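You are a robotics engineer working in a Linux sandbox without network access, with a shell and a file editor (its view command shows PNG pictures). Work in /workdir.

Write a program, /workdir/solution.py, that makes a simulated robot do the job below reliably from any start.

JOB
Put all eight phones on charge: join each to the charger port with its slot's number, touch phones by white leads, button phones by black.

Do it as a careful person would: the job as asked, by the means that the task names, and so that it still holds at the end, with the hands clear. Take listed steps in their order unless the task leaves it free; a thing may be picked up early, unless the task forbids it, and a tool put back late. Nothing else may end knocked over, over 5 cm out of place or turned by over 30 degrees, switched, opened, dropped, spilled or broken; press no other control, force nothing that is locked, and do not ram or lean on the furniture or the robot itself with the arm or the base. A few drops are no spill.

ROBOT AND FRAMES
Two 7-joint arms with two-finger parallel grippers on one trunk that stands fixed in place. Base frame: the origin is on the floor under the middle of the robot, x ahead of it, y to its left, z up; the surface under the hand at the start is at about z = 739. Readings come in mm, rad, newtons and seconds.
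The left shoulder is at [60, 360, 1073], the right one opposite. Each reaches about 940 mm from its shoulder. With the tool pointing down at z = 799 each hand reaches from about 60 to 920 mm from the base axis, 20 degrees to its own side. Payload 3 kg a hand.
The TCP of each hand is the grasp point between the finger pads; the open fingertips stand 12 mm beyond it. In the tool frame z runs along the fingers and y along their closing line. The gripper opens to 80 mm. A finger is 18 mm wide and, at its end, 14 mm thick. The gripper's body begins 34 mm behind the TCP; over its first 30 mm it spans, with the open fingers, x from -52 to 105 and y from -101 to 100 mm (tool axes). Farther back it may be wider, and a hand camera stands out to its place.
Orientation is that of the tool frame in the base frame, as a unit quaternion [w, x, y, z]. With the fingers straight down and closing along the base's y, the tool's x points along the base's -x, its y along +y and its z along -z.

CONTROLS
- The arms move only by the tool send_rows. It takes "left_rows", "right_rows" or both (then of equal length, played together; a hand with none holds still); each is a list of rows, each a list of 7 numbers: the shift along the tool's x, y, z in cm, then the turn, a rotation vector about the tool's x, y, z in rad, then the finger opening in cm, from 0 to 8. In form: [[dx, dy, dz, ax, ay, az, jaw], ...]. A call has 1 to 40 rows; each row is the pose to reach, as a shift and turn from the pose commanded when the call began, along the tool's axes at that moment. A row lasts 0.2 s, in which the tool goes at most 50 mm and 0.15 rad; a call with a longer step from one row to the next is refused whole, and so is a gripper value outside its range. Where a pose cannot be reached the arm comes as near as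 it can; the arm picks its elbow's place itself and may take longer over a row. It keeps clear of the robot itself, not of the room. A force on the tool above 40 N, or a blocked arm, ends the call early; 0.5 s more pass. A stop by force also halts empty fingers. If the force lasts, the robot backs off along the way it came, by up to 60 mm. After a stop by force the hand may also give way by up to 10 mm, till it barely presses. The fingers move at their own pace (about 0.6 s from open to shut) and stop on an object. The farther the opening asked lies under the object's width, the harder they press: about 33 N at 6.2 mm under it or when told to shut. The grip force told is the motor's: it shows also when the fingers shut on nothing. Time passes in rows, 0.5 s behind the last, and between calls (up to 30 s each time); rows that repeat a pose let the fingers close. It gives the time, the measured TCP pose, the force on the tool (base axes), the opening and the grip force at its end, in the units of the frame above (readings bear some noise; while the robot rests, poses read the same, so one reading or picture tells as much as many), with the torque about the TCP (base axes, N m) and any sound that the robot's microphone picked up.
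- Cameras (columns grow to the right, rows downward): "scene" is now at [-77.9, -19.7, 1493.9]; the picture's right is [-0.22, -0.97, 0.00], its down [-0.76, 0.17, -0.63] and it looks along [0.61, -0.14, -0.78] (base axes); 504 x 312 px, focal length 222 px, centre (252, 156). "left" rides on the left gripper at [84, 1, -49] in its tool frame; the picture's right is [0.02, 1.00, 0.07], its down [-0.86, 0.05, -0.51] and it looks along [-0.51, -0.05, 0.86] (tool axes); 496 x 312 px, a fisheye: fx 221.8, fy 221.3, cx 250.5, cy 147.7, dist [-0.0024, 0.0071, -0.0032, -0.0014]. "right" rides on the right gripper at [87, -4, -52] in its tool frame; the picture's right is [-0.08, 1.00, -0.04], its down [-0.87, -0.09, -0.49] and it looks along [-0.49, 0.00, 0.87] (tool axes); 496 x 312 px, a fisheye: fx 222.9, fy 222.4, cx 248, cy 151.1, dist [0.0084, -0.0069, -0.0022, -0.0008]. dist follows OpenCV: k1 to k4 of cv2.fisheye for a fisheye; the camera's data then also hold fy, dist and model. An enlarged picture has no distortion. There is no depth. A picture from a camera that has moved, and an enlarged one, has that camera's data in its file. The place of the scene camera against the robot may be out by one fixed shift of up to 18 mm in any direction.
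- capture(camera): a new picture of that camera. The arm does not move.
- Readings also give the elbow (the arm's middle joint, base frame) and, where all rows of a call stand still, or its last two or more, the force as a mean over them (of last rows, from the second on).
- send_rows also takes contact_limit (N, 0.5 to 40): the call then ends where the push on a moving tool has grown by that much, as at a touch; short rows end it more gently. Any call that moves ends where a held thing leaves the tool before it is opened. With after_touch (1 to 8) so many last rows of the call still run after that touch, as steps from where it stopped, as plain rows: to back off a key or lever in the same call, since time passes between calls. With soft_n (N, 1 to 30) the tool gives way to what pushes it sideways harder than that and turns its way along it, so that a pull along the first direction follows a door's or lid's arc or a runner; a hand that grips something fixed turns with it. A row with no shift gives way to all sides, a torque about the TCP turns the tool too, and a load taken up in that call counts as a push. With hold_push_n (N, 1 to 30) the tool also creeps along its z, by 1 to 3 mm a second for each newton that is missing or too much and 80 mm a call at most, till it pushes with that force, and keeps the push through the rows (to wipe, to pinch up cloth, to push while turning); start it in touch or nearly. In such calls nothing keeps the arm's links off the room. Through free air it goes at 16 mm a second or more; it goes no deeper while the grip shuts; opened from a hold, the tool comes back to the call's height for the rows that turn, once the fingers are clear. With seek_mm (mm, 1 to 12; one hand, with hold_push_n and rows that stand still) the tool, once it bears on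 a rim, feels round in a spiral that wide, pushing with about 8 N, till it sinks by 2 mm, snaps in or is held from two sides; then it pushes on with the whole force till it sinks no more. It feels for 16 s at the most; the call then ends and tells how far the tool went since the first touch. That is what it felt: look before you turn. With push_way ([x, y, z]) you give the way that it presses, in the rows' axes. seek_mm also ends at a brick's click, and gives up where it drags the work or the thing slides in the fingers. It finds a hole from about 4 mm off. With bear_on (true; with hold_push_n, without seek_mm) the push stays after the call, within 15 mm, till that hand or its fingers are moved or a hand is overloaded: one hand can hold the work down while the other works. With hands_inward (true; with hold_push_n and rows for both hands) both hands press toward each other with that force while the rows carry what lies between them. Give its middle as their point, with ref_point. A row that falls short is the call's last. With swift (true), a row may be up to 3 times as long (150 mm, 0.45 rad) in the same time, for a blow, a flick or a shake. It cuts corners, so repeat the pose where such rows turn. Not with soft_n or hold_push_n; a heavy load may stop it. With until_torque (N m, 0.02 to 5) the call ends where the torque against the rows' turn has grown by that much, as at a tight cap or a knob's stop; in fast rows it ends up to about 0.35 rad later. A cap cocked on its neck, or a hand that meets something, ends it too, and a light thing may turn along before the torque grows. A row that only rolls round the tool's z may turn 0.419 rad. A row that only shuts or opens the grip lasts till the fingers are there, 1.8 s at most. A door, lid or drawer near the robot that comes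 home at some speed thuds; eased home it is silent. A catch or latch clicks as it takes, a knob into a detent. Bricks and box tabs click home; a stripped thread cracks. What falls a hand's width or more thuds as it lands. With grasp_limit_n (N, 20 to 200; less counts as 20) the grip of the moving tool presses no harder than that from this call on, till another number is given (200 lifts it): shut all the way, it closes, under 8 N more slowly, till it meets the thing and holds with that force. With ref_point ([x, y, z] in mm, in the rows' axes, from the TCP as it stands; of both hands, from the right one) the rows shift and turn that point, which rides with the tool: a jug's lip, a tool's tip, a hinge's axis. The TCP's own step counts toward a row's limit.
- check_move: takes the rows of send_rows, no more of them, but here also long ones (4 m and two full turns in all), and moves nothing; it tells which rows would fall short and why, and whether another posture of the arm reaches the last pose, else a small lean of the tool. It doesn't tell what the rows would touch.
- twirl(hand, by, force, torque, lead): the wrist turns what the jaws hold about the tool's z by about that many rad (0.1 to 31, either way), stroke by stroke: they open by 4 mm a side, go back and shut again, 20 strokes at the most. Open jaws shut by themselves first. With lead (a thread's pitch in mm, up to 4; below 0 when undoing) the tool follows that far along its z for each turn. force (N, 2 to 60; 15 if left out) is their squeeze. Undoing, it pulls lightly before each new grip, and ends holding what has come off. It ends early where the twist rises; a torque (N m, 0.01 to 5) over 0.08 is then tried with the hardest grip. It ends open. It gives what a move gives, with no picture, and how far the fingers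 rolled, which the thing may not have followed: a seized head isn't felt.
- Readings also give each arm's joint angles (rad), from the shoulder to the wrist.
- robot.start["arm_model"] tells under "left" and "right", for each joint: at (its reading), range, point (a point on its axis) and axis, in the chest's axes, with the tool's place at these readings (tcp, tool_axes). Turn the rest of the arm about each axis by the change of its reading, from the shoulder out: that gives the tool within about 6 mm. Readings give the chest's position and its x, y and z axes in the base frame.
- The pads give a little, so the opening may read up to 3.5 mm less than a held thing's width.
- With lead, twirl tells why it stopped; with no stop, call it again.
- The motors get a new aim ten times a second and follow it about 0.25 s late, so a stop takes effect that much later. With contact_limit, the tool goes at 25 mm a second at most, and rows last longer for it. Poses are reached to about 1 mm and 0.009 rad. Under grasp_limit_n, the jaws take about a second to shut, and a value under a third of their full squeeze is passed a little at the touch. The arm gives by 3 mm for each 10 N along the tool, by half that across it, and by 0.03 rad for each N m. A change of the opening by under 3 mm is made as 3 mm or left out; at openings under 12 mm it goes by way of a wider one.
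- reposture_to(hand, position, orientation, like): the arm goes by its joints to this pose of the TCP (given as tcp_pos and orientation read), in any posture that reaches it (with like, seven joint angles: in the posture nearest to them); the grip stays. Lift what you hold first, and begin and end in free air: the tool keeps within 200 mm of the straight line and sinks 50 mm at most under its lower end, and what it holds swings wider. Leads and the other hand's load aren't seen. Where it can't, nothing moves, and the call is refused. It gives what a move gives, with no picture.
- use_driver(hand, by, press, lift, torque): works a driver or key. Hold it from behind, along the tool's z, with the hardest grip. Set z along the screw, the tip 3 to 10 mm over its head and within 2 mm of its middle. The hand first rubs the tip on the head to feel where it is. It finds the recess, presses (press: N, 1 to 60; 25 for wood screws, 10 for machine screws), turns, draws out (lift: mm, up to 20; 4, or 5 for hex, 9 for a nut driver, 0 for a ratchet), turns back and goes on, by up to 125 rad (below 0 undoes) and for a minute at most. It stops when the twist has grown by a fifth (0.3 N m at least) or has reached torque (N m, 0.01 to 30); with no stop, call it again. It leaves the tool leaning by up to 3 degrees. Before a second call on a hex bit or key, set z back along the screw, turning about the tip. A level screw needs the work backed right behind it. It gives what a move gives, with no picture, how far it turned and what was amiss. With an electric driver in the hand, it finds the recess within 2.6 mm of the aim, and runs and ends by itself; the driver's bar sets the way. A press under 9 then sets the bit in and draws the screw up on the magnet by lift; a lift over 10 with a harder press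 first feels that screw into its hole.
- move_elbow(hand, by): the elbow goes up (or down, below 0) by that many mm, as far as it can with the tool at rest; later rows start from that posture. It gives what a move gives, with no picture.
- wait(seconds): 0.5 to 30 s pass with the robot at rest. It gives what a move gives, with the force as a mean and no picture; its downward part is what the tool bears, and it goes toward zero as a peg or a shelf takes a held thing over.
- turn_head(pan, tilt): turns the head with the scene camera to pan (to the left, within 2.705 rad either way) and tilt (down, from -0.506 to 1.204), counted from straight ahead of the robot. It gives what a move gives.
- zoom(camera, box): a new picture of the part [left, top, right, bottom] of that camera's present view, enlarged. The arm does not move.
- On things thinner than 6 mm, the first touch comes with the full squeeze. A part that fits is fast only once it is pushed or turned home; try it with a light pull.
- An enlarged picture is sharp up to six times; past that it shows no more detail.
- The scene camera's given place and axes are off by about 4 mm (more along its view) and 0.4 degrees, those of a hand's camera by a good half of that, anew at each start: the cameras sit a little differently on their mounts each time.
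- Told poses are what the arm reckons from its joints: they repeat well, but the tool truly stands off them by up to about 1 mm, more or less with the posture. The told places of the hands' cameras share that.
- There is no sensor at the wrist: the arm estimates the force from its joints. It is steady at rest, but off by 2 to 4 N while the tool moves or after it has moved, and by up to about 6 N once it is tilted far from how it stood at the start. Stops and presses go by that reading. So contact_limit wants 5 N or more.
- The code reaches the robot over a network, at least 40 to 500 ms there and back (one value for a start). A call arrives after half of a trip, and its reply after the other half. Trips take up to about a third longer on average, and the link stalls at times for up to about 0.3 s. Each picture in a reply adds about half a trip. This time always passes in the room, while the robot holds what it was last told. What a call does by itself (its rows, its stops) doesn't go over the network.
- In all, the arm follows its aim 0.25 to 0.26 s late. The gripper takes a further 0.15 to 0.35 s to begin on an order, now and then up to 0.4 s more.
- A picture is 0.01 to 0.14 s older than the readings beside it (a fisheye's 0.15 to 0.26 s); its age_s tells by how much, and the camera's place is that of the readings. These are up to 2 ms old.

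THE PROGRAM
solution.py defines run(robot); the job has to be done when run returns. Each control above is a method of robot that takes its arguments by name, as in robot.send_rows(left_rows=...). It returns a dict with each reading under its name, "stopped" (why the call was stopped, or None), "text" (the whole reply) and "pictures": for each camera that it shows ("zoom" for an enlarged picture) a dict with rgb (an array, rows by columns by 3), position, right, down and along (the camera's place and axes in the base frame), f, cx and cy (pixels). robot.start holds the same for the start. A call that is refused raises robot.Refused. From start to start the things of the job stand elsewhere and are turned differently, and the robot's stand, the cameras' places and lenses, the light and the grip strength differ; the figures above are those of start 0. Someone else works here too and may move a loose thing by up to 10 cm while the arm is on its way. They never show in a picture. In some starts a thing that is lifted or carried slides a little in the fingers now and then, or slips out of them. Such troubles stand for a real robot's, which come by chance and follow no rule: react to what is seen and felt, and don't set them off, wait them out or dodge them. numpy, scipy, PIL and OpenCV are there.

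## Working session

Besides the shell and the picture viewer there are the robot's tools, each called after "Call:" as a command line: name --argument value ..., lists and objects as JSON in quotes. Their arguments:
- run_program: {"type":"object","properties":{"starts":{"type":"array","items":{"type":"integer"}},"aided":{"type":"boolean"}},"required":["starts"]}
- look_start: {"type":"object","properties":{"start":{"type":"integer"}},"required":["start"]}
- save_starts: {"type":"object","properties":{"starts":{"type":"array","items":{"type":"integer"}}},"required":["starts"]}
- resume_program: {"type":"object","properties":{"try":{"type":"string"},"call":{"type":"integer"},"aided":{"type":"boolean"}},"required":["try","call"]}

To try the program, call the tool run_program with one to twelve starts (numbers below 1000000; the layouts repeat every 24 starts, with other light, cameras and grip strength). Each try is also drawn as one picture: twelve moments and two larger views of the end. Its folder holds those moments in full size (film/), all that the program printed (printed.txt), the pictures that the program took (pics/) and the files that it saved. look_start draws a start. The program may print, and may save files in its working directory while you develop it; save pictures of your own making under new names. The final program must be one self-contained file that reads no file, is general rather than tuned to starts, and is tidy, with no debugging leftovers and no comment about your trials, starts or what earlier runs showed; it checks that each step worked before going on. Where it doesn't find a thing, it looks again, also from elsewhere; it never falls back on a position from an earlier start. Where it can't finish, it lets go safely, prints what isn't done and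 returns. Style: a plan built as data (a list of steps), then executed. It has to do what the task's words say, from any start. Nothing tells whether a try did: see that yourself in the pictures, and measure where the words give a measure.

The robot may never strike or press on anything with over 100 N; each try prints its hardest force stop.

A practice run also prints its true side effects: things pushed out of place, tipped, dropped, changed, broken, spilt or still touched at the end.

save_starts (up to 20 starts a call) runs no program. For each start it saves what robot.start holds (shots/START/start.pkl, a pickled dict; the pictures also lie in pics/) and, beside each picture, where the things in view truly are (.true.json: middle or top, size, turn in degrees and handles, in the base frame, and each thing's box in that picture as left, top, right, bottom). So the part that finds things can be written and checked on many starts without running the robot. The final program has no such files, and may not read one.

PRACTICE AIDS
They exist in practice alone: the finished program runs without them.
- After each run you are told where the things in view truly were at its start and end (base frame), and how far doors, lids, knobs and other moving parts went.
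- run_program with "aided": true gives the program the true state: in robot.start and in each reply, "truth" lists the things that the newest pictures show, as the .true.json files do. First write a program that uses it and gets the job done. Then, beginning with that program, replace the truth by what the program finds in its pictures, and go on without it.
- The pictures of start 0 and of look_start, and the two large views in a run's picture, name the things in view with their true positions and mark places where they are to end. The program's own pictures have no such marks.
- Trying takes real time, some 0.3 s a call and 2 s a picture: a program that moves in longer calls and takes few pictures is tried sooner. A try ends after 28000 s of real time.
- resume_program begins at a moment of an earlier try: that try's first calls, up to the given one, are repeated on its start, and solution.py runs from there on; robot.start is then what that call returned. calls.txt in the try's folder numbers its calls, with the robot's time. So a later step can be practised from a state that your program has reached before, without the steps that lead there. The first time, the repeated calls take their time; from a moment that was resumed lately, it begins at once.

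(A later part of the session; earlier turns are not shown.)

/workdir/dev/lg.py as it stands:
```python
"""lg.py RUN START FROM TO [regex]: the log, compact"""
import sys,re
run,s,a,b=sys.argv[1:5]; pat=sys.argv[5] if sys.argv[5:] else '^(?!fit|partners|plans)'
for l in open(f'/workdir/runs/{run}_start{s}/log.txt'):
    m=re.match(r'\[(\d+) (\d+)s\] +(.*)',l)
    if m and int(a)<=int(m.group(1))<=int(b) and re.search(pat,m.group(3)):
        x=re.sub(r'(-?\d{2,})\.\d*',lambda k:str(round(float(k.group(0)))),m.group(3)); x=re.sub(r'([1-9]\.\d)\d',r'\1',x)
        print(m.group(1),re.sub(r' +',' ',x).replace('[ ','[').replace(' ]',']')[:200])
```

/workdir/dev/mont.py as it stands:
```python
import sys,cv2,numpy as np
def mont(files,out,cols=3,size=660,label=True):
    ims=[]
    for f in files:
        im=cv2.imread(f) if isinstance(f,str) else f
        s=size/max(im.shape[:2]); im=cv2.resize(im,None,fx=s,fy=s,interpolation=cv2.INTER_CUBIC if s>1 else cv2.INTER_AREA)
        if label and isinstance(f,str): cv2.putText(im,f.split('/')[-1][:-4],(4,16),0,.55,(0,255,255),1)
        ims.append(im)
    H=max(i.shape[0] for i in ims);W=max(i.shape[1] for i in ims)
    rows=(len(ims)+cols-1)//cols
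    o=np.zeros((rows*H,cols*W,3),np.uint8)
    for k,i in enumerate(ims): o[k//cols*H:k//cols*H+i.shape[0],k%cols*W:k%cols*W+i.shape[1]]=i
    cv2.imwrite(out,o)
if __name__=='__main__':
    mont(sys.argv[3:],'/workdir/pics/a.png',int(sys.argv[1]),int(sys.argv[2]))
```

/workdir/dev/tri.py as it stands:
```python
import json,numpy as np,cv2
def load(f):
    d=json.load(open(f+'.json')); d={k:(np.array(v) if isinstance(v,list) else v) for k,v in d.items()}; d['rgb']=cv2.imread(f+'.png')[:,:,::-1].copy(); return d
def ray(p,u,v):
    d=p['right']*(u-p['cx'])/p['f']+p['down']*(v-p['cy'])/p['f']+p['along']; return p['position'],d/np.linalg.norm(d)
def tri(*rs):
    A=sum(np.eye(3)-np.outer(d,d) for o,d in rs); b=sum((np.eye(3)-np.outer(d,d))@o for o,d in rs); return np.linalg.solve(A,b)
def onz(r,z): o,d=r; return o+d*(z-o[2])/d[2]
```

```bash
cd /workdir && cat parts/40_view.py parts/60_station.py parts/65_chart.py
```

```text
# ---------------------------------------------------------------- pictures

def sample(image, pixels):
    """The image's values between its pixels, for columns and rows (..., 2)."""
    flat = pixels.reshape(-1, 2).astype(np.float32)
    padded = np.resize(flat, (-(-len(flat) // 1024), 1024, 2))
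    values = cv2.remap(image, padded, None, cv2.INTER_LINEAR, borderMode=cv2.BORDER_REPLICATE)
    return values.reshape(-1, *image.shape[2:])[:len(flat)].reshape(pixels.shape[:-1] + image.shape[2:])


class View:
    """An undistorted picture whose camera is placed in a given frame."""

    def __init__(self, picture, frame, mount_error=np.zeros(6)):
        origin, axes = frame
        told = np.column_stack([picture["right"], picture["down"], picture["along"]])
        self.picture = picture
        self.axes = axes.T @ told @ turn(mount_error[3:])
        self.place = (picture["position"] + told @ mount_error[:3] - origin) @ axes
        self.focal = picture["f"]
        self.middle = vec(picture["cx"], picture["cy"]) - 0.5
        self.size = vec(*picture["rgb"].shape[1::-1])
        self.blurred = {}

    def take_away(self, background):
        """Leave only what differs from an earlier view of the same box."""
        now, before = (np.sqrt(np.float32(view.picture["rgb"])) for view in (self, background))
        self.picture, self.blurred = {**self.picture, "rgb": (10 + now - before).clip(0) ** 2}, {}

    def pixels(self, points):
        seen = (points - self.place) @ self.axes
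        return self.middle + self.focal * seen[..., :2] / np.maximum(seen[..., 2:], 1)

    def shows(self, points, border=1):
        pixels = self.pixels(points)
        return ((pixels >= border) & (pixels <= self.size - 1 - border)).all(-1)

    def scale(self, point):
        """Pixels to a mm at a point."""
        return self.focal / np.linalg.norm(point - self.place)

    def at_pixels(self, pixels, blur):
        if blur not in self.blurred:
            self.blurred[blur] = cv2.GaussianBlur(self.picture["rgb"].astype(np.float32), (0, 0), blur)
        return sample(self.blurred[blur], pixels)

    def colours(self, points):
        return self.at_pixels(self.pixels(points), 0.7)

    def edge_fit(self, edges, blur):
        """From 0 to 1: how plainly the colour changes across each edge (..., 2, 3)."""
        blur = 1.5 ** round(np.log(np.clip(blur, 1, 12)) / np.log(1.5))
        ends = self.pixels(edges)
        run = ends[..., 1:, :] - ends[..., :1, :]
        across = unit(run[..., ::-1] * (1, -1)) * blur
        along = ends[..., :1, :] + run * vec(0.125, 0.375, 0.625, 0.875)[:, None]
        sides = [np.sqrt(self.at_pixels(along + way * across, blur)) for way in (-1, 1)]
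        step = np.linalg.norm((sides[0] - sides[1]).mean(-2), axis=-1)
        return step / (step + 1.5)

    def nearest_steps(self, edges):
        """For each edge: the pixel near its middle where the colour steps, and the way across, by its worth."""
        ends = self.pixels(edges)
        run = ends[:, 1] - ends[:, 0]
        across, offsets = unit(run[:, ::-1] * (1, -1)), span(5, 0.25)
        along = ends[:, :1] + run[:, None] * np.linspace(0.05, 0.95, 16)[:, None]
        profiles = self.at_pixels(along[:, None] + offsets[:, None, None] * across[:, None, None], 0.7).mean(2)
        steps = np.linalg.norm(profiles[:, 8:] - profiles[:, :-8], axis=-1)
        peak = (steps - 0.6 * steps.max(1, keepdims=True)).clip(0) + 1e-9
        strength = np.ptp(steps, axis=1) * np.linalg.norm(run, axis=1).clip(0, 30) / 30
        worth = strength / np.hypot(strength, 20) * self.shows(edges.mean(1), 6)
        return ends.mean(1) + across * (peak @ offsets[4:-4] / peak.sum(1))[:, None], across * worth[:, None]


def fit_outline(views, outline, limits, reach):
    """The values within their limits whose outline lies best on the views' edges, and how well.

    outline maps a view and values (n, k) to edges (n, m, 2, 3); reach tells how many mm it may be off.
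    """
    random = np.random.default_rng(0)
    tries = random.uniform(-1, 1, (500 * len(limits), len(limits)))
    centre = outline(views[0], tries[:1] * 0).mean((0, 1, 2))
    for width in np.geomspace(max(reach / 12, 0.3), 0.04, 4 * len(limits)):
        scores = np.mean([view.edge_fit(outline(view, tries * limits), width * view.scale(centre)).mean(1)
                          for view in views], 0)
        best = tries[np.argsort(0.01 * np.sum(tries ** 2, 1) - scores)[:20]]
        base, one, another = best[random.integers(20, size=(3, 250))]
        jitter = random.normal(0, width / reach, base.shape)
        tries = np.vstack([best, np.clip(base + 0.6 * (one - another) + jitter, -1, 1)])

    def misses(shares, steps):
        middles = [view.pixels(outline(view, shares[None] * limits)[0]).mean(1) for view in views]
        return np.concatenate([*(((middle - pixel) * across).sum(1)
                                 for middle, (pixel, across) in zip(middles, steps)), 0.5 * shares])

    shares = best[0]
    for _ in range(3):
        steps = [view.nearest_steps(outline(view, shares[None] * limits)[0]) for view in views]
        shares = least_squares(misses, shares, args=(steps,), bounds=(-1.5, 1.5), loss="cauchy", f_scale=0.5).x
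    return shares * limits, scores.max()


def charger_pattern(step):
    """The charger's top from above: white, with dark ports and numbers, on a darker bench."""
    x, y = np.moveaxis(grid(span(42, step), span(150, step)), -1, 0)
    off_port = np.where(np.abs(y) < 120, np.abs(y % 30 - 15), 99)
    pattern = np.where((np.abs(x + 3) < 27) & (np.abs(y) < 127), 1.0, 0.25)
    pattern[(np.abs(x) < 3) & (off_port < 6.5)] = 0.1
    pattern[(np.abs(x + 18) < 9) & (off_port < 4.5)] = 0.4
    return cv2.GaussianBlur(pattern.astype(np.float32), (0, 0), 0.8)


def match_charger(view, around, reach, yaws, rises, step):
    """Likeness, and the bench frame within the view's frame, of the best match."""
    pattern = charger_pattern(step)
    plane = grid(span(reach[0] + 42, step), span(reach[1] + 150, step), [CHARGER_TOP])[:, :, 0]
    best = (-1.0, None)
    for yaw in yaws:
        axes = turn(EZ * yaw)
        for rise in rises:
            points = plane @ axes.T + around + rise * EZ
            whiteness = view.colours(points).min(-1)
            likeness = cv2.matchTemplate(whiteness, pattern, cv2.TM_CCOEFF_NORMED)
            i, j = np.unravel_index(likeness.argmax(), likeness.shape)
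            top = points[i + pattern.shape[0] // 2, j + pattern.shape[1] // 2]
            if likeness[i, j] > best[0] and view.shows(top):
                best = (float(likeness[i, j]), (top - CHARGER_TOP * EZ, axes))
    return best


# ---------------------------------------------------------------- finding the station

def find_station(robot, arms):
    """Find the charger with the head's camera, turning the head if need be."""
    pan, tilt = robot.start["head pan, tilt"]
    size = vec(*robot.start["pictures"]["scene"]["rgb"].shape[1::-1])
    box = np.r_[size // 4, 3 * size // 4].astype(int).tolist()
    for aside, lower in ((0, 0), (0.4, 0), (-0.4, 0), (0, 0.25), (0, -0.25), (0.8, 0), (-0.8, 0)):
        if aside or lower:
            robot.turn_head(pan=pan + aside, tilt=min(tilt + lower, 1.2))
        view = View(robot.zoom(camera="scene", box=box)["pictures"]["zoom"], BASE)
        likeness, frame = match_charger(view, vec(500, -50, BENCH_HEIGHT), (220, 450),
                                        np.radians(span(24, 3)), [0], 3)
        if likeness > 0.65:
            for arm in arms:
                arm.set_frame(frame)
            return
    raise Setback("the charger is nowhere to be seen")


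def find_rim(view, place, rim, reach, rise=0.0):
    """Where the mouth of a port or socket shows near its place, and how plainly."""
    shift, score = fit_outline([view], lambda view, shifts: place + rim + shifts[:, None, None],
                               vec(reach, reach, rise), reach)
    return place + shift, score


def sight_station(arm):
    """Pictures of the ports and sockets with the hand turned several ways."""
    stands = [(vec(20, 0, 290), attitude(np.pi, 0.2)), (vec(60, 0, 260), attitude(np.pi, 0)),
              (vec(110, 0, 270), attitude(arm.side * 1.9, 0.3)),
              (vec(110, 0, 270), attitude(-arm.side * 1.9, 0.3)),
              (vec(30, 0, 250), attitude(np.pi, -0.6))]
    sights = [(CHARGER_TOP * EZ, 130), (vec(128, 88, 144), 85), (vec(128, -88, 144), 85)]
    likeness, pictures = 0.0, []
    arm.other.park()
    for stand in stands:
        if not arm.travel(arm.postures([stand]), FIXTURES):
            continue
        if likeness < 0.65:
            likeness, frame = match_charger(arm.look(CHARGER_TOP * EZ, 190), 0 * EZ, (50, 50),
                                            np.radians(span(4, 0.5)), span(21, 3), 2)
            arm.set_frame(nested(arm.frame, frame) if likeness >= 0.65 else arm.frame)
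        else:
            pictures += [arm.look(middle, radius).picture for middle, radius in sights
                         if unit(arm.camera_place - middle)[2] > 0.55]
    return pictures


def fit_station(arms, pictures, reach):
    """Fit the bench frame and the seats of the hands' cameras to the ports and sockets.

    Returns the places of the sockets and the usual miss.
    """
    first_frame, sightings = arms[-1].frame, []
    for hand, arm in enumerate(arms):
        for picture in pictures[hand]:
            view = View(picture, arm.frame, arm.mount_error)
            for index, (place, rim) in enumerate(LANDMARKS):
                if view.shows(place, 25) and unit(view.place - place)[2] > 0.55:
                    found, score = find_rim(view, place, rim, reach)
                    if score > 0.4:
                        sightings.append((hand, picture, index, view.pixels(found), view.scale(found)))
        if sum(sighting[0] == hand for sighting in sightings) < 12:
            raise Setback(f"the {arm.name} hand sees too little of the station")

    def misfit(values):
        frame = nested(first_frame, (values[:3], turn(EZ * values[3] / 300)))
        mount_errors = values[4:16].reshape(2, 6) / (1, 1, 1, 300, 300, 300)
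        places = np.array([place for place, _ in LANDMARKS])
        places[8:] = places[8:] @ turn(EZ * values[16] / 300) + values[17:]
        misses = [(View(picture, frame, mount_errors[hand]).pixels(places[index]) - pixel) / scale
                  for hand, picture, index, pixel, scale in sightings]
        doubts = values[4:] * np.r_[([0.25] * 3 + [0.5] * 3) * 2, [0.8] * 4]
        return np.r_[np.ravel(misses), doubts], frame, mount_errors, places

    best = least_squares(lambda values: misfit(values)[0], np.zeros(20), loss="soft_l1", f_scale=0.3)
    misses, frame, mount_errors, places = misfit(best.x)
    for arm, arm.mount_error in zip(arms, mount_errors):
        arm.set_frame(frame)
    note("calibrated", len(sightings), np.median(np.abs(misses)), (np.abs(misses) > 1.5).sum(), best.x, frame[0], rotvec_of(frame[1])[2])  # dev
    return dict(zip(SOCKETS, places[8:])), np.median(np.abs(misses))


def calibrate(arms):
    """Settle the bench frame with the hands' cameras; returns the places of the sockets."""
    pictures = [sight_station(arm) for arm in arms]
    fit_station(arms, pictures, 9)
    sockets, miss = fit_station(arms, pictures, 3)
    if miss > 0.7:
        raise Setback("the pictures of the station do not agree")
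    return sockets


# ---------------------------------------------------------------- finding the leads

MAP = grid(np.arange(-230, 330), np.arange(-520, 520), [4])[:, :, 0]
OVER_LANE, OVER_SIDE, OVER_BACK = vec(0, 215, 390), vec(110, 230, 390), vec(185, 90, 410)


def hidden(points, eye, boxes):
    """Which points have one of the boxes between them and the eye."""
    result = np.zeros(points.shape[:-1], bool)
    for row in boxes:
        ends = [(row[:3] + way * (row[3:6] + 2) - points) / (eye - points + 1e-6) for way in (-1, 1)]
        result |= np.minimum(*ends).max(-1).clip(0) < np.maximum(*ends).min(-1)
    return result


def plug_pattern(kind, on_edge):
    """Points on and around a lying plug, and how much of each it covers."""
    width, pin_width = (kind.thick + 1, kind.pin_thick + 1) if on_edge else (kind.width, kind.pin_width)
    points = grid(np.arange(-46, 23), span(14, 1), [0]).reshape(-1, 3)
    x, y = points[:, 0], np.abs(points[:, 1])
    half = np.select([x > kind.pin, x > 0, x >= -BODY, x >= -BODY - SLEEVE],
                     [-9, pin_width / 2, width / 2 + 0.3, 2.8], 1.7)
    cover = cv2.GaussianBlur(np.clip(half - y + 0.5, 0, 1).reshape(69, 29), (0, 0), 0.9).ravel()
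    near = (x < kind.pin + 8) & (y < np.where(x < -BODY - SLEEVE, 7, width / 2 + 5))
    return points[near], cover[near]


class Chart:
    """The bench from above, a pixel to the mm, with the leads that stand out from it."""

    def __init__(self, views):
        image, total = np.zeros(MAP.shape), np.zeros(MAP.shape[:2])
        for view in views:
            pixels = view.pixels(MAP)
            weight = np.clip(np.minimum(pixels, view.size - 1 - pixels).min(-1) / 30, 0, 1)
            weight *= (view.focal / 500) ** 4
            image += view.at_pixels(pixels, 0.7) * weight[..., None]
            total += weight
        eye = views[0].place
        self.side = int(np.sign(eye[1]))
        screens = [*CHARGER, RACK, *PHONES + ball((BODY + SLEEVE) * EZ, 0), MAINS_CORD]
        self.seen = (total > 0) & ~hidden(MAP, eye, screens)
        self.seen &= MAP[..., 1] * self.side > np.where(MAP[..., 0] < -30, -110, -40)
        self.bench = self.seen & ((MAP[..., :2] > BENCH_TOP[0]) & (MAP[..., :2] < BENCH_TOP[1])).all(-1)
        self.image = image / (total[..., None] + 1e-9)
        red, green, blue = np.moveaxis(np.log(self.image + 8), -1, 0)
        self.bright = self.standing_out((green + blue) / 2)
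        self.dark = self.standing_out(-red)
        self.grey = self.standing_out(blue - red)
        self.cords = {"white": self.bright.clip(0, 1),
                      "black": np.sqrt(self.dark.clip(0) * (self.grey + 0.03).clip(0))}
        covered = (self.bright > 0.45) | (self.grey * (self.dark.clip(0) + 0.3) > 0.08)
        self.clutter = np.float32(covered & self.bench)
        self.chargers, self.ends, self.traced = [], [], {}

    def standing_out(self, layer):
        """A layer less the bare bench around each point."""
        usual = np.median(layer[self.bench])
        coded = np.where(self.bench, np.clip(128 + 110 * (layer - usual), 0, 255),
                         255 * (MAP.sum(-1) % 2))
        ground = (cv2.medianBlur(coded.astype(np.uint8), 51) - 127.5) / 110 + usual
        return ((layer - ground) * self.seen).astype(np.float32)

    @staticmethod
    def read(layer, points):
        return sample(layer, (points - MAP[0, 0])[..., 1::-1])

    def plug_near(self, spot, kind, colour, on_edge):
        """The plug of that kind which matches best around a spot."""
        layer = self.bright if colour == "white" else self.grey
        points, cover = plug_pattern(kind, on_edge)
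        points = points + BODY / 2 * EX
        yaw = 0.0
        for shifts, turns, stride in ((grid(span(21, 3), span(2, 2), [0]), span(180, 10), 3),
                                      (grid(span(2, 1), span(1.5, 0.75), [0]), span(8, 2), 1)):
            shifts, yaws = shifts.reshape(-1, 3), yaw + np.radians(turns)
            across = np.swapaxes(turn(yaws[:, None] * EZ), 1, 2)
            values = self.read(layer, spot + (shifts[:, None] + points[::stride]) @ across[:, None])
            values = values.clip(-0.05)
            likeness = (unit(values - values.mean(-1, keepdims=True))
                        @ unit(cover[::stride] - cover[::stride].mean()))
            i, j = np.unravel_index(likeness.argmax(), likeness.shape)
            spot, yaw = spot + shifts[j] @ across[i], yaws[i]
        place = vec(*spot[:2], kind.thick / 2) + BODY / 2 * heading(yaw)
        return Plug(kind, colour, place, yaw, likeness[i, j])

    def likely_plugs(self, colour):
        """What looks like loose plugs of one colour."""
        layer, faintest = (self.bright, 0.4) if colour == "white" else (self.grey, 0.1)
        disc = cv2.getStructuringElement(cv2.MORPH_ELLIPSE, (7, 7))
        thick = cv2.GaussianBlur(cv2.morphologyEx(layer * self.bench, cv2.MORPH_OPEN, disc), (0, 0), 6)
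        peaks = (thick == cv2.dilate(thick, np.ones((9, 9)))) & (thick > faintest / 2)
        found = [self.plug_near(spot, kind, colour, on_edge)
                 for spot in MAP[peaks][np.argsort(-thick[peaks])[:40]]
                 for kind in (CHARGER_PLUG, PHONE_PLUGS[colour]) for on_edge in (False, True)]
        kept = []
        for plug in sorted(found, key=lambda plug: -plug.likeness):
            tail = plug.at(np.arange(-45, -10)[:, None])
            is_white = np.median(self.read(self.bright, tail)) > 0.45
            apart = [np.linalg.norm(plug.at(-BODY / 2) - other.at(-BODY / 2)) for other in kept]
            whole = self.read(np.float32(self.seen), plug.at(vec(3, -12, -27)[:, None])).min() > 0.5
            if plug.likeness > 0.72 and whole and is_white == (colour == "white") and min(apart, default=99) > 10:
                kept.append(plug)
        return kept

    def trace(self, plug, end=None):
        """The cord from a plug on, in steps of 4 mm, and how plainly it shows (up to an end plug)."""
        layer, in_sight = self.cords[plug.colour], np.float32(self.bench)
        full = np.median(self.read(layer, plug.at(-BODY - SLEEVE - np.arange(8)[:, None]))) + 1e-3
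        tracks, angles, scores = plug.at(-BODY - SLEEVE)[None, None], vec(plug.yaw + np.pi), vec(0)
        bends, last_bends, arrivals = span(0.45, 0.05), vec(0), []
        for step in range(1, int(CORD / 4) + 5):
            tried = angles[:, None] + bends
            points, aside = tracks[:, -1:] + 4 * heading(tried), 4 * heading(tried + np.pi / 2)
            on, left, right = (np.minimum(self.read(layer, points + way * aside) / full, 1.1)
                               for way in (0, 1, -1))
            gain = np.where(self.read(in_sight, points) > 0.5, on - 0.4 * np.minimum(left, right), 0.55)
            totals = scores[:, None] + gain - 2 * bends ** 2 - 12 * (bends - last_bends[:, None]) ** 2
            if end:
                to_go = np.linalg.norm(points - end.at(-BODY - SLEEVE), axis=-1)
                totals -= 0.3 * (to_go - max(CORD + 8 - 4 * step, 5)).clip(0)
            order = np.argsort(-totals, axis=None)[:4000]
            cells = np.rint(np.dstack([points[..., :2] / 2.5, tried / 0.2])).reshape(-1, 3)[order]
            order = order[np.sort(np.unique(cells @ (1e6, 1e3, 1), return_index=True)[1])[:700]]
            i, j = np.unravel_index(order, totals.shape)
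            tracks = np.concatenate([tracks[i], points[i, j, None]], 1)
            angles, scores, last_bends = tried[i, j], totals[i, j], bends[j]
            if end and abs(4 * step - CORD) < 20:
                there = (to_go[i, j] < 5) & (np.cos(angles - end.yaw) > 0.8)
                arrivals += list(zip(tracks[there], scores[there] / step))
        return max(arrivals, key=lambda arrival: arrival[1], default=(tracks[0], 0.0))

    def cord(self, plug):
        """Points along a plug and its cord, 4 mm apart."""
        if plug not in self.traced:
            self.traced[plug] = np.vstack([plug.at(-np.arange(0, BODY + SLEEVE, 4)[:, None]), self.trace(plug)[0]])
        return self.traced[plug]

    def partner(self, plug):
        """The end that the cord from a charger plug leads to, if it shows."""
        scores = {end: self.trace(plug, end)[1] for end in self.ends}
        note("partners", plug.place[:2].round(), [round(float(t), 2) for t in scores.values()])  # dev
        return max((end for end in scores if scores[end] > 0.7), key=scores.get, default=None)

    def others(self, plug):
        """Where leads lie, but for the one with this plug."""
        cord, layer = self.cord(plug), self.clutter.copy()
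        far_plug = cord[-1] + unit(cord[-1] - cord[-5]) * vec(-12, 24)[:, None]
        for line, width in ((cord, 8), (plug.at(vec(8, -20)[:, None]), 22), (far_plug, 22)):
            cv2.polylines(layer, [np.int32(np.rint(line - MAP[0, 0]))[:, 1::-1].copy()], False, 0, width)
        return layer

    def crossings(self, plug):
        """How far behind a plug's front other leads lie on its lead, or may do so."""
        cord = self.cord(plug)
        line = np.linspace(cord[:-1], cord[1:], 4, False, axis=1).reshape(-1, 3)
        aside = np.cross(EZ, unit(np.gradient(line, axis=0)))
        layer = self.cords[plug.colour]
        alike = self.others(plug) * (layer > 0.5 * np.median(self.read(layer, line)))
        left, right = (self.read(alike, line + way * aside) > 0.5 for way in (7, -7))
        crossed = (left | right) & np.all([np.convolve(side, np.ones(61), "same") > 1 for side in (left, right)], 0)
        if plug.colour == "black":
            section = self.read(self.bright * self.bench, line + span(2, 1)[:, None, None] * aside)
            crossed |= (section.max(0) > 0.45) & (section.min(0) > 0.2 * np.median(section.min(0)))
        return 4 + np.flatnonzero(crossed[4:int(CORD)])

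    def littered(self, centre, yaw, along, across, but=None):
        """How many square mm of leads lie in two strips beside a line, but for the lead with a given plug."""
        points = grid(np.arange(*along), np.r_[np.arange(*across), -np.arange(*across)], [0])
        points = centre + points.reshape(-1, 3) @ turn(EZ * yaw).T
        return int(np.sum(self.read(self.others(but) if but else self.clutter, points) > 0.5))


def survey(arms, side, stand, colour):
    """Chart one side of the bench with its plugs of one colour, by that side's arm if it reaches the stand."""
    pose = stand * (1, side, 1), attitude(side * np.pi / 2, 0.2)
    tiles = [(50, 200, 340), (-75, 90, 165), (-75, 340, 165), (180, 340, 165), (200, 120, 165)]
    for arm in sorted(arms, key=lambda arm: arm.side != side):
        goals = arm.postures([pose], WITH_CORDS)
        if len(goals):
            arm.other.park()
        if arm.travel(goals):
            chart = Chart([arm.look(vec(x, side * y, 0), radius) for x, y, radius in tiles])
            cv2.imwrite(f"chart{'RLL'[side + 1]}{CALLS[0]:04d}.png", chart.image[::-1, ::-1, ::-1].astype(np.uint8))  # dev
            for likely in chart.likely_plugs(colour)[:6]:
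                plug, score = recognise([arm.look(likely.at(-10), 60)], likely, vec(5, 3, 0, 1.57, 0.2, 0.12))
                if plug.likeness + score > 1.25:
                    (chart.chargers if plug.kind is CHARGER_PLUG else chart.ends).append(replace(plug, pitch=0.0))
            note("plugs", [(p.kind.width, *p.place[:2].round().astype(int).tolist(), round(np.degrees(p.yaw)), round(np.degrees(p.roll)), round(float(p.likeness), 2)) for p in chart.chargers + chart.ends])  # dev
            return chart
    return None
```

```bash
cd /workdir && ls; grep -n "def let_go" -A14 parts_023/70_handle.py; grep -n "def leave_port" -A10 parts_023/80_job.py; grep -n "def press_home" -A16 parts_023/70_handle.py; cat dev/sub.py; cat dev/land.py; cat dev/sum.py
```

```text
dev
parts
parts_017
parts_018
parts_019
parts_021
parts_022
parts_023
parts_024
pics
runs
shots
solution.py
start0
463:    def let_go(self):
464-        """Draw the fingers off the plug and straighten the hand on the way up."""
465-        arm = self.arm
466-        self.loosen()
467-        position, tool = arm.position, arm.tool
468-        arm.glide(position + vec(-20, 0, 2), pace=8)
469-        keep(f"after{CALLS[0]}", (arm.other.look(self.mouth + 40 * EZ, 110),))  # dev
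470-        arm.follow([(position + shift, turn(EY * angle) @ tool)
471-                    for shift, angle in (((-32, 8, 47), 0.1), ((-48, 20, 130), 0.4))])
472-
473-
474-def pull_out(arm, port, way_on):
475-    """Draw a plug out of its port; returns the postures that lead to the ending of its way on."""
476-    *approach, seat = way_in(port, CHARGER_PLUG)
477-    opening = [*approach[:2], shifted(seat, (-5, 1.2, 22)), shifted(seat, (0, 1.2, 0))]
196:    def leave_port(self, number):
197-        """Withdraw the right hand the way it came, so that a cord that it takes along falls on the bench."""
198-        self.left.park()
199-        self.right.glide(jaw=60)
200-        hang = to_port(PORTS[number], self.in_port[number]).through[0]
201-        self.right.travel(self.right.postures([hang]))
202-
203-    def plug_charger(self, number):
204-        port, place = PORTS[number], self.meeting_place(20, 200, HANGING)
205-        for _ in range(5):
206-            chart, plugs = self.loose_plugs(COLOURS[number])
428:    def press_home(self):
429-        """Press on the back of a plug that stands part of the way in."""
430-        arm = self.arm
431-        note("PRESS HOME", self.sunk)  # dev
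432-        above = self.tip + (self.kind.pin + BODY + 2) * EZ - arm.tool @ vec(9, 0, 12)
433-        self.loosen()
434-        arm.glide(vec(*arm.position[:2], above[2]), above, pace=5)
435-        arm.glide(jaw=6.2, rest=3)
436-        snapped = self.push_on(arm.force[2] + 29, self.kind.pin + 14)
437-        arm.glide(above, pace=5)
438-        return snapped
439-
440-    def seat(self):
441-        """From in front of the mouth, bring the plug in; True if it snaps home."""
442-        arm, pin = self.arm, self.kind.pin
443-        arm.heard = ""
444-        self.sight(7)
def sub(f,*pairs):
    s=open('/workdir/parts/'+f).read()
    for a,b in zip(pairs[::2],pairs[1::2]):
        assert s.count(a)==1,(f,a,s.count(a)); s=s.replace(a,b)
    open('/workdir/parts/'+f,'w').write(s)
def between(f,a,b,new):
    s=open('/workdir/parts/'+f).read(); assert s.count(a)==1,(a,s.count(a)); i=s.index(a); j=s.index(b,i+1) if b else len(s)
    open('/workdir/parts/'+f,'w').write(s[:i]+new+s[j:])
import glob,re,sys,numpy as np
D={}
for f in sorted(glob.glob(f'/workdir/runs/{sys.argv[1]}_start*/log.txt')):
    aim=None
    for l in open(f):
        if 'STEP connect' in l: n=int(l.split()[-1])
        m=re.search(r'far end \[(.*?)\]',l)
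        if m: aim=np.array(m[1].split(),float)
        m=re.search(r'free end \[(.*?)\] (\S+)',l)
        if m and aim is not None:
            p=np.array(m[1].split(),float); D.setdefault(n,[]).append(f'{aim[0]:.0f},{aim[1]:.0f}>{p[0]:.0f},{p[1]-aim[1]:.0f},{float(m[2]):.0f}'); aim=None
for n in D: print(n,' '.join(D[n]))
"""sum.py RUN [starts]: one compact line of events for each try"""
import sys,glob,re
CODES={"free end":"END","met something above the b":"MET","do not hold":"HOLD","not where":"GONE","another kind":"KIND","was stopped":"STOP","not go in":"NOGO","not snap":"NOSNAP","has room":"ROOM","laid ready":"READY","to be seen":"NONE"}
for f in sorted(glob.glob(f'/workdir/runs/{sys.argv[1]}_start*/log.txt'),key=lambda f:int(re.findall(r'start(\d+)',f)[0])):
    s=re.findall(r'start(\d+)',f)[0]
    if sys.argv[2:] and s not in sys.argv[2:]: continue
    out=[];probes=0;cur=None;seen={}
    for l in open(f):
        m=re.match(r'\[(\d+) (\d+)s\] +(.*)',l)
        if not m: continue
        c,t,x=m.groups(); w=x.split()
        if x.startswith('STEP connect'):
            if w[2]!=cur: out.append(f'#{w[2]}@{c}'); seen={}
            cur=w[2]
        elif w[0]=='rock':
            if out[-1]!='r': out.append('r')
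        elif w[0]=='probe': probes+=1
        elif w[0]=='SEATED': out.append(('C' if w[1]=='16' else 'P')+(str(probes) if probes>1 else '')); probes=0
        elif w[0]=='move_lead': out.append('m' if w[3]=='16' else 's')
        elif w[0]=='SETBACK': out.append(f'!{c}:'+next((v for k,v in CODES.items() if k in x),' '.join(w[1:]).replace('the ','')[:20])); probes=0
        elif w[0] in('UNPLUG','PRESS','REFUSED','CANNOT','STOPPED','SHORT','FORCE','PULLED','MOVED','EMPTY','HEARD','ROLLED'):
            if w[0] in seen: out[seen[w[0]]]=out[seen[w[0]]].rstrip('+')+'+'
            else: seen[w[0]]=len(out); out.append(f'{w[0]}@{c}')
    print(s,f'({t}s):',re.sub(r'\b([ms]) (?=[ms]\b)',r'\1',' '.join(out)))
```

```bash
cd /workdir && python dev/lg.py 025 20 85 110; python dev/lg.py 025 17 0 900 "REFUSED|SHORT|from |no route|edge_over|CANNOT" | head -40
```

```text
87 closed right 16 15 31 [-0.43 3.2 1.1]
101 REFUSED reposture_to it found no way there; nothing moved
101 from right [1.8 -1.1 -1.3 2.8 -1.5 1.1 1.2] to [1.7 -1.1 -1.5 2.9 -2.0 1.2 1.7] [-27 -75 159]
104 SHORT clock: 159
104 SETBACK the hand was stopped with the lead
104 PUT DOWN right 15 [-85 150 0.]
108 setback the hand was stopped with the lead
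108 STEP connect 8
576 REFUSED reposture_to it found no way there; nothing moved
576 from right [1.0 -1.2 -0.43 2.7 -0.63 1.3 -0.88] to [1.5 -1.1 -1.5 3.0 -1.4 1.1 -0.55] [-144 -116 112]
576 edge_over 19 [135 19] [-0.18 0.57 0.32 0. 0.38 -0.55 -0.18]
580 REFUSED reposture_to it found no way there; nothing moved
580 from right [-1.1 0.16 1.7 2.4 -0.19 1.8 -1.2] to [-1.6 0.98 1.6 3.0 -1.4 0.99 -0.57] [-144 -116 112]
580 edge_over 18 [35 18] [-0.14 -0.4 0.24 0. 0.28 -0.39 -0.14]
581 SHORT clock: 800
582 REFUSED reposture_to it found no way there; nothing moved
582 from right [-1.7 0.66 1.9 2.9 -0.91 0.86 -0.8] to [-1.6 0.98 1.6 3.0 -1.4 0.99 -0.57] [-144 -116 112]
582 edge_over 18 [23 18] [-0.14 -0.4 0.24 0. 0.28 -0.39 -0.14]
583 SHORT clock: 801
584 REFUSED reposture_to it found no way there; nothing moved
584 from right [-1.7 0.66 1.9 3. -0.92 0.85 -0.79] to [-1.6 0.98 1.6 3.0 -1.4 0.99 -0.57] [-144 -116 112]
584 edge_over 18 [23 18] [-0.14 -0.4 0.24 0. 0.28 -0.39 -0.14]
585 SHORT clock: 802
586 REFUSED reposture_to it found no way there; nothing moved
586 from right [-1.7 0.66 1.9 3. -0.92 0.85 -0.79] to [-1.6 0.98 1.6 3.0 -1.4 0.99 -0.57] [-144 -116 112]
586 edge_over 18 [23 18] [-0.14 -0.4 0.24 0. 0.28 -0.39 -0.14]
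587 SHORT clock: 803
588 REFUSED reposture_to it found no way there; nothing moved
588 from right [-1.7 0.66 1.9 3. -0.92 0.85 -0.79] to [-1.6 0.98 1.6 3.0 -1.4 0.99 -0.57] [-144 -116 112]
588 edge_over 18 [23 18] [-0.14 -0.4 0.24 0. 0.28 -0.39 -0.14]
589 SHORT clock: 804
590 REFUSED reposture_to it found no way there; nothing moved
590 from right [-1.7 0.66 1.9 3. -0.92 0.85 -0.79] to [-1.6 1.4 1.5 3.0 -1.5 1.4 -0.54] [-144 -116 112]
590 edge_over 18 [23 18] [-0.15 -0.84 0.36 0.01 0.46 -0.81 -0.17]
591 SHORT clock: 806
592 REFUSED reposture_to it found no way there; nothing moved
592 from right [-1.7 0.66 1.9 3. -0.92 0.85 -0.79] to [-1.6 1.4 1.5 3.0 -1.5 1.4 -0.54] [-144 -116 112]
592 edge_over 18 [23 18] [-0.15 -0.84 0.36 0.01 0.46 -0.81 -0.17]
593 SHORT clock: 807
594 REFUSED reposture_to it found no way there; nothing moved
594 from right [-1.7 0.66 1.9 3. -0.92 0.85 -0.79] to [-1.6 1.4 1.5 3.0 -1.5 1.4 -0.54] [-144 -116 112]
594 edge_over 18 [23 18] [-0.15 -0.84 0.36 0.01 0.46 -0.81 -0.17]
595 SHORT clock: 808
596 REFUSED reposture_to it found no way there; nothing moved
596 from right [-1.7 0.66 1.9 3. -0.92 0.85 -0.79] to [-1.6 1.4 1.5 3.0 -1.5 1.4 -0.54] [-144 -116 112]
596 edge_over 18 [23 18] [-0.15 -0.84 0.36 0.01 0.46 -0.81 -0.17]
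597 SHORT clock: 809
598 REFUSED reposture_to it found no way there; nothing movedException ignored on flushing sys.stdout:
BrokenPipeError: [Errno 32] Broken pipe
```

```bash
cd /workdir && cat dev/lib.py | head -80; ls runs | awk -F_ '{print $1}' | uniq -c | tr '\n' ' '
```

```text
import glob,sys,json,os,time,pickle
for _f in sorted(glob.glob('/workdir/parts/*.py')): exec(compile(open(_f).read(),_f,'exec'))
sys.path.insert(0,'/workdir/dev')
from tri import load
from mont import mont
np.set_printoptions(precision=2,suppress=True,linewidth=170)
def save(img,name='a'): cv2.imwrite(f'/workdir/pics/{name}.png',np.clip(img,0,255).astype(np.uint8)[:,:,::-1])
def tile(ims,cols):
    H=max(i.shape[0] for i in ims);W=max(i.shape[1] for i in ims);rows=-(-len(ims)//cols)
    o=np.zeros((rows*(H+2),cols*(W+2),3),np.float32)
    for k,i in enumerate(ims): o[k//cols*(H+2):k//cols*(H+2)+i.shape[0],k%cols*(W+2):k%cols*(W+2)+i.shape[1]]=i
    return o
def picof(run,call):
    calls=[l.split() for l in open(f'{run}/calls.txt')]
    z=[int(c[0]) for c in calls if len(c)>3 and c[3]=='zoom']
    files=sorted(glob.glob(f'{run}/pics/*_zoom.png'),key=lambda f:int(os.path.basename(f).split('_')[0]))
    z=z[len(z)-len(files):]
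    return load(files[z.index(call)][:-4])
def px(p,s=1): return (int(round((519-p[1])*s)),int(round((329-p[0])*s)))
def draw(chart,plugs=(),lines=(),layer=None):
    im=np.ascontiguousarray(np.clip((chart.image if layer is None else np.dstack([layer]*3))[::-1,::-1],0,255).astype(np.uint8))
    for l in lines:
        for p in l: cv2.circle(im,px(p),1,(0,255,255),-1)
    for p in plugs:
        c=(255,0,0) if p.kind is CHARGER_PLUG else (0,255,0)
        cv2.line(im,px(p.at(-24)),px(p.at(0)),c,1);cv2.circle(im,px(p.at(p.kind.pin)),2,c,-1)
        cv2.putText(im,f'{p.likeness:.2f}',px(p.place+vec(12,20,0)),0,.4,c,1)
    return im
def charts(s,r='012'):
    run=f'runs/{r}_start{s}';d=pickle.load(open(run+'/frames.pkl','rb'))
    return {n:Chart([View(picof(run,k),d[n][0],d[n][1]) for k in d[n][2]]) for n in d}
KINDS={16:CHARGER_PLUG,12:PHONE_PLUGS['white'],10:PHONE_PLUGS['black'],9.5:PHONE_PLUGS['black'],12.4:PHONE_PLUGS['white']}
def asview(d):
    v=View.__new__(View); v.__dict__.update(d); v.blurred={}; return v
def overlay(v,edges,s=1,col=(0,255,0)):
    im=cv2.resize(np.ascontiguousarray(v.picture['rgb']),None,fx=s,fy=s,interpolation=cv2.INTER_CUBIC)
    for a,b in (v.pixels(edges)+.5)*s-.5: cv2.line(im,tuple(int(x*16) for x in a),tuple(int(x*16) for x in b),col,1,cv2.LINE_AA,4)
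    return im
def fits(run):
    for f in sorted(glob.glob(run+'/fit*.pkl'),key=lambda f:int(f.split('fit')[-1][:-4])):
        d,w,pose=pickle.load(open(f,'rb'))[:3]; yield asview(d),KINDS[w],pose
class Mock:
    class Refused(Exception): pass
    def __init__(s,n):
        s.start=pickle.load(open(f'/workdir/shots/{n}/start.pkl','rb')); s.state=dict(s.start); s.n=0
        s.link={h:Linkage(s.start['arm_model'][h],vec(*s.start['chest position']),BASE) for h in ('left','right')}
    def put(s,h,q):
        p,T=[a[0] for a in s.link[h].forward(np.array(q)[None])[:2]]
        s.state=dict(s.state,**{h+'_joint angles':list(q),h+'_tcp_pos':p,h+'_orientation':np.roll(Rotation.from_matrix(T).as_quat(),1)},stopped=None,text=''); s.n+=1; return s.state
    def reposture_to(s,hand,position,orientation,like): return s.put(hand,like)
    def send_rows(s,**k):
        h='left' if 'left_rows' in k else 'right'; q=np.array(s.state[h+'_joint angles'])[None]; p,T=[a[0] for a in s.link[h].forward(q)[:2]]; ok=True
        for r in np.array(k[h+'_rows']): q,g=s.link[h].inverse(q,p+T@r[:3]*10,T@turn(r[3:6]),5); ok&=g[0]
        r=s.put(h,q[0]); r['text']='' if ok else 'out of reach'; return r
def mock(n):
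    r=Mock(n); L,R=Arm(r,'left'),Arm(r,'right'); L.other,R.other=R,L
    d=pickle.load(open(f'/workdir/runs/012_start{n}/frames.pkl','rb'))
    for a in (L,R): a.set_frame(d[a.name][0]); a.swing(PARKED)
    return L,R
def trace(run):
    out=[];f=open(f'/workdir/runs/{run}/trace.pkl','rb')
    while True:
        try: out.append(pickle.load(f))
        except EOFError: return out
def state(run,call):
    import re
    n=max(k for k in (int(re.findall(r'state(\d+)',f)[0]) for f in glob.glob(f'/workdir/runs/{run}/state*.pkl')) if k<=call)
    return pickle.load(open(f'/workdir/runs/{run}/state{n}.pkl','rb'))
def mock_at(run,call):
    st=state(run,call); r=Mock.__new__(Mock); r.start=st['start']
    for p in r.start['pictures'].values(): p['rgb']=np.zeros(p['rgb'],np.uint8)
    r.n=0; r.link={h:Linkage(r.start['arm_model'][h],vec(*r.start['chest position']),BASE) for h in ('left','right')}
    r.state=[t[3] for t in trace(run) if t[0]<=call and 'left_tcp_pos' in t[3]][-1]
    job=Job(r); job.__dict__.update(st['job'])
    for a in job.arms: a.__dict__.update(st['arms'][a.name]); a.reply=r.state; a.set_frame(a.frame)
    return job
Mock.check_move=lambda s,**k: {'text':'all'}
KINDS[12.5]=PHONE_PLUGS['white']
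def plug_over(v,kind,pose,s=1):
    e=plug_edges(kind,((v.place-pose[0])@pose[1])[None])[0]@pose[1].T+pose[0]; return overlay(v,e,s)
      1 002       1 003       1 004       1 005       1 006       1 007       1 008       2 010       1 011      12 012       3 013       3 014       1 015       3 016      12 017       2 018      12 019       1 020       2 021       4 022      12 023      12 025 
```

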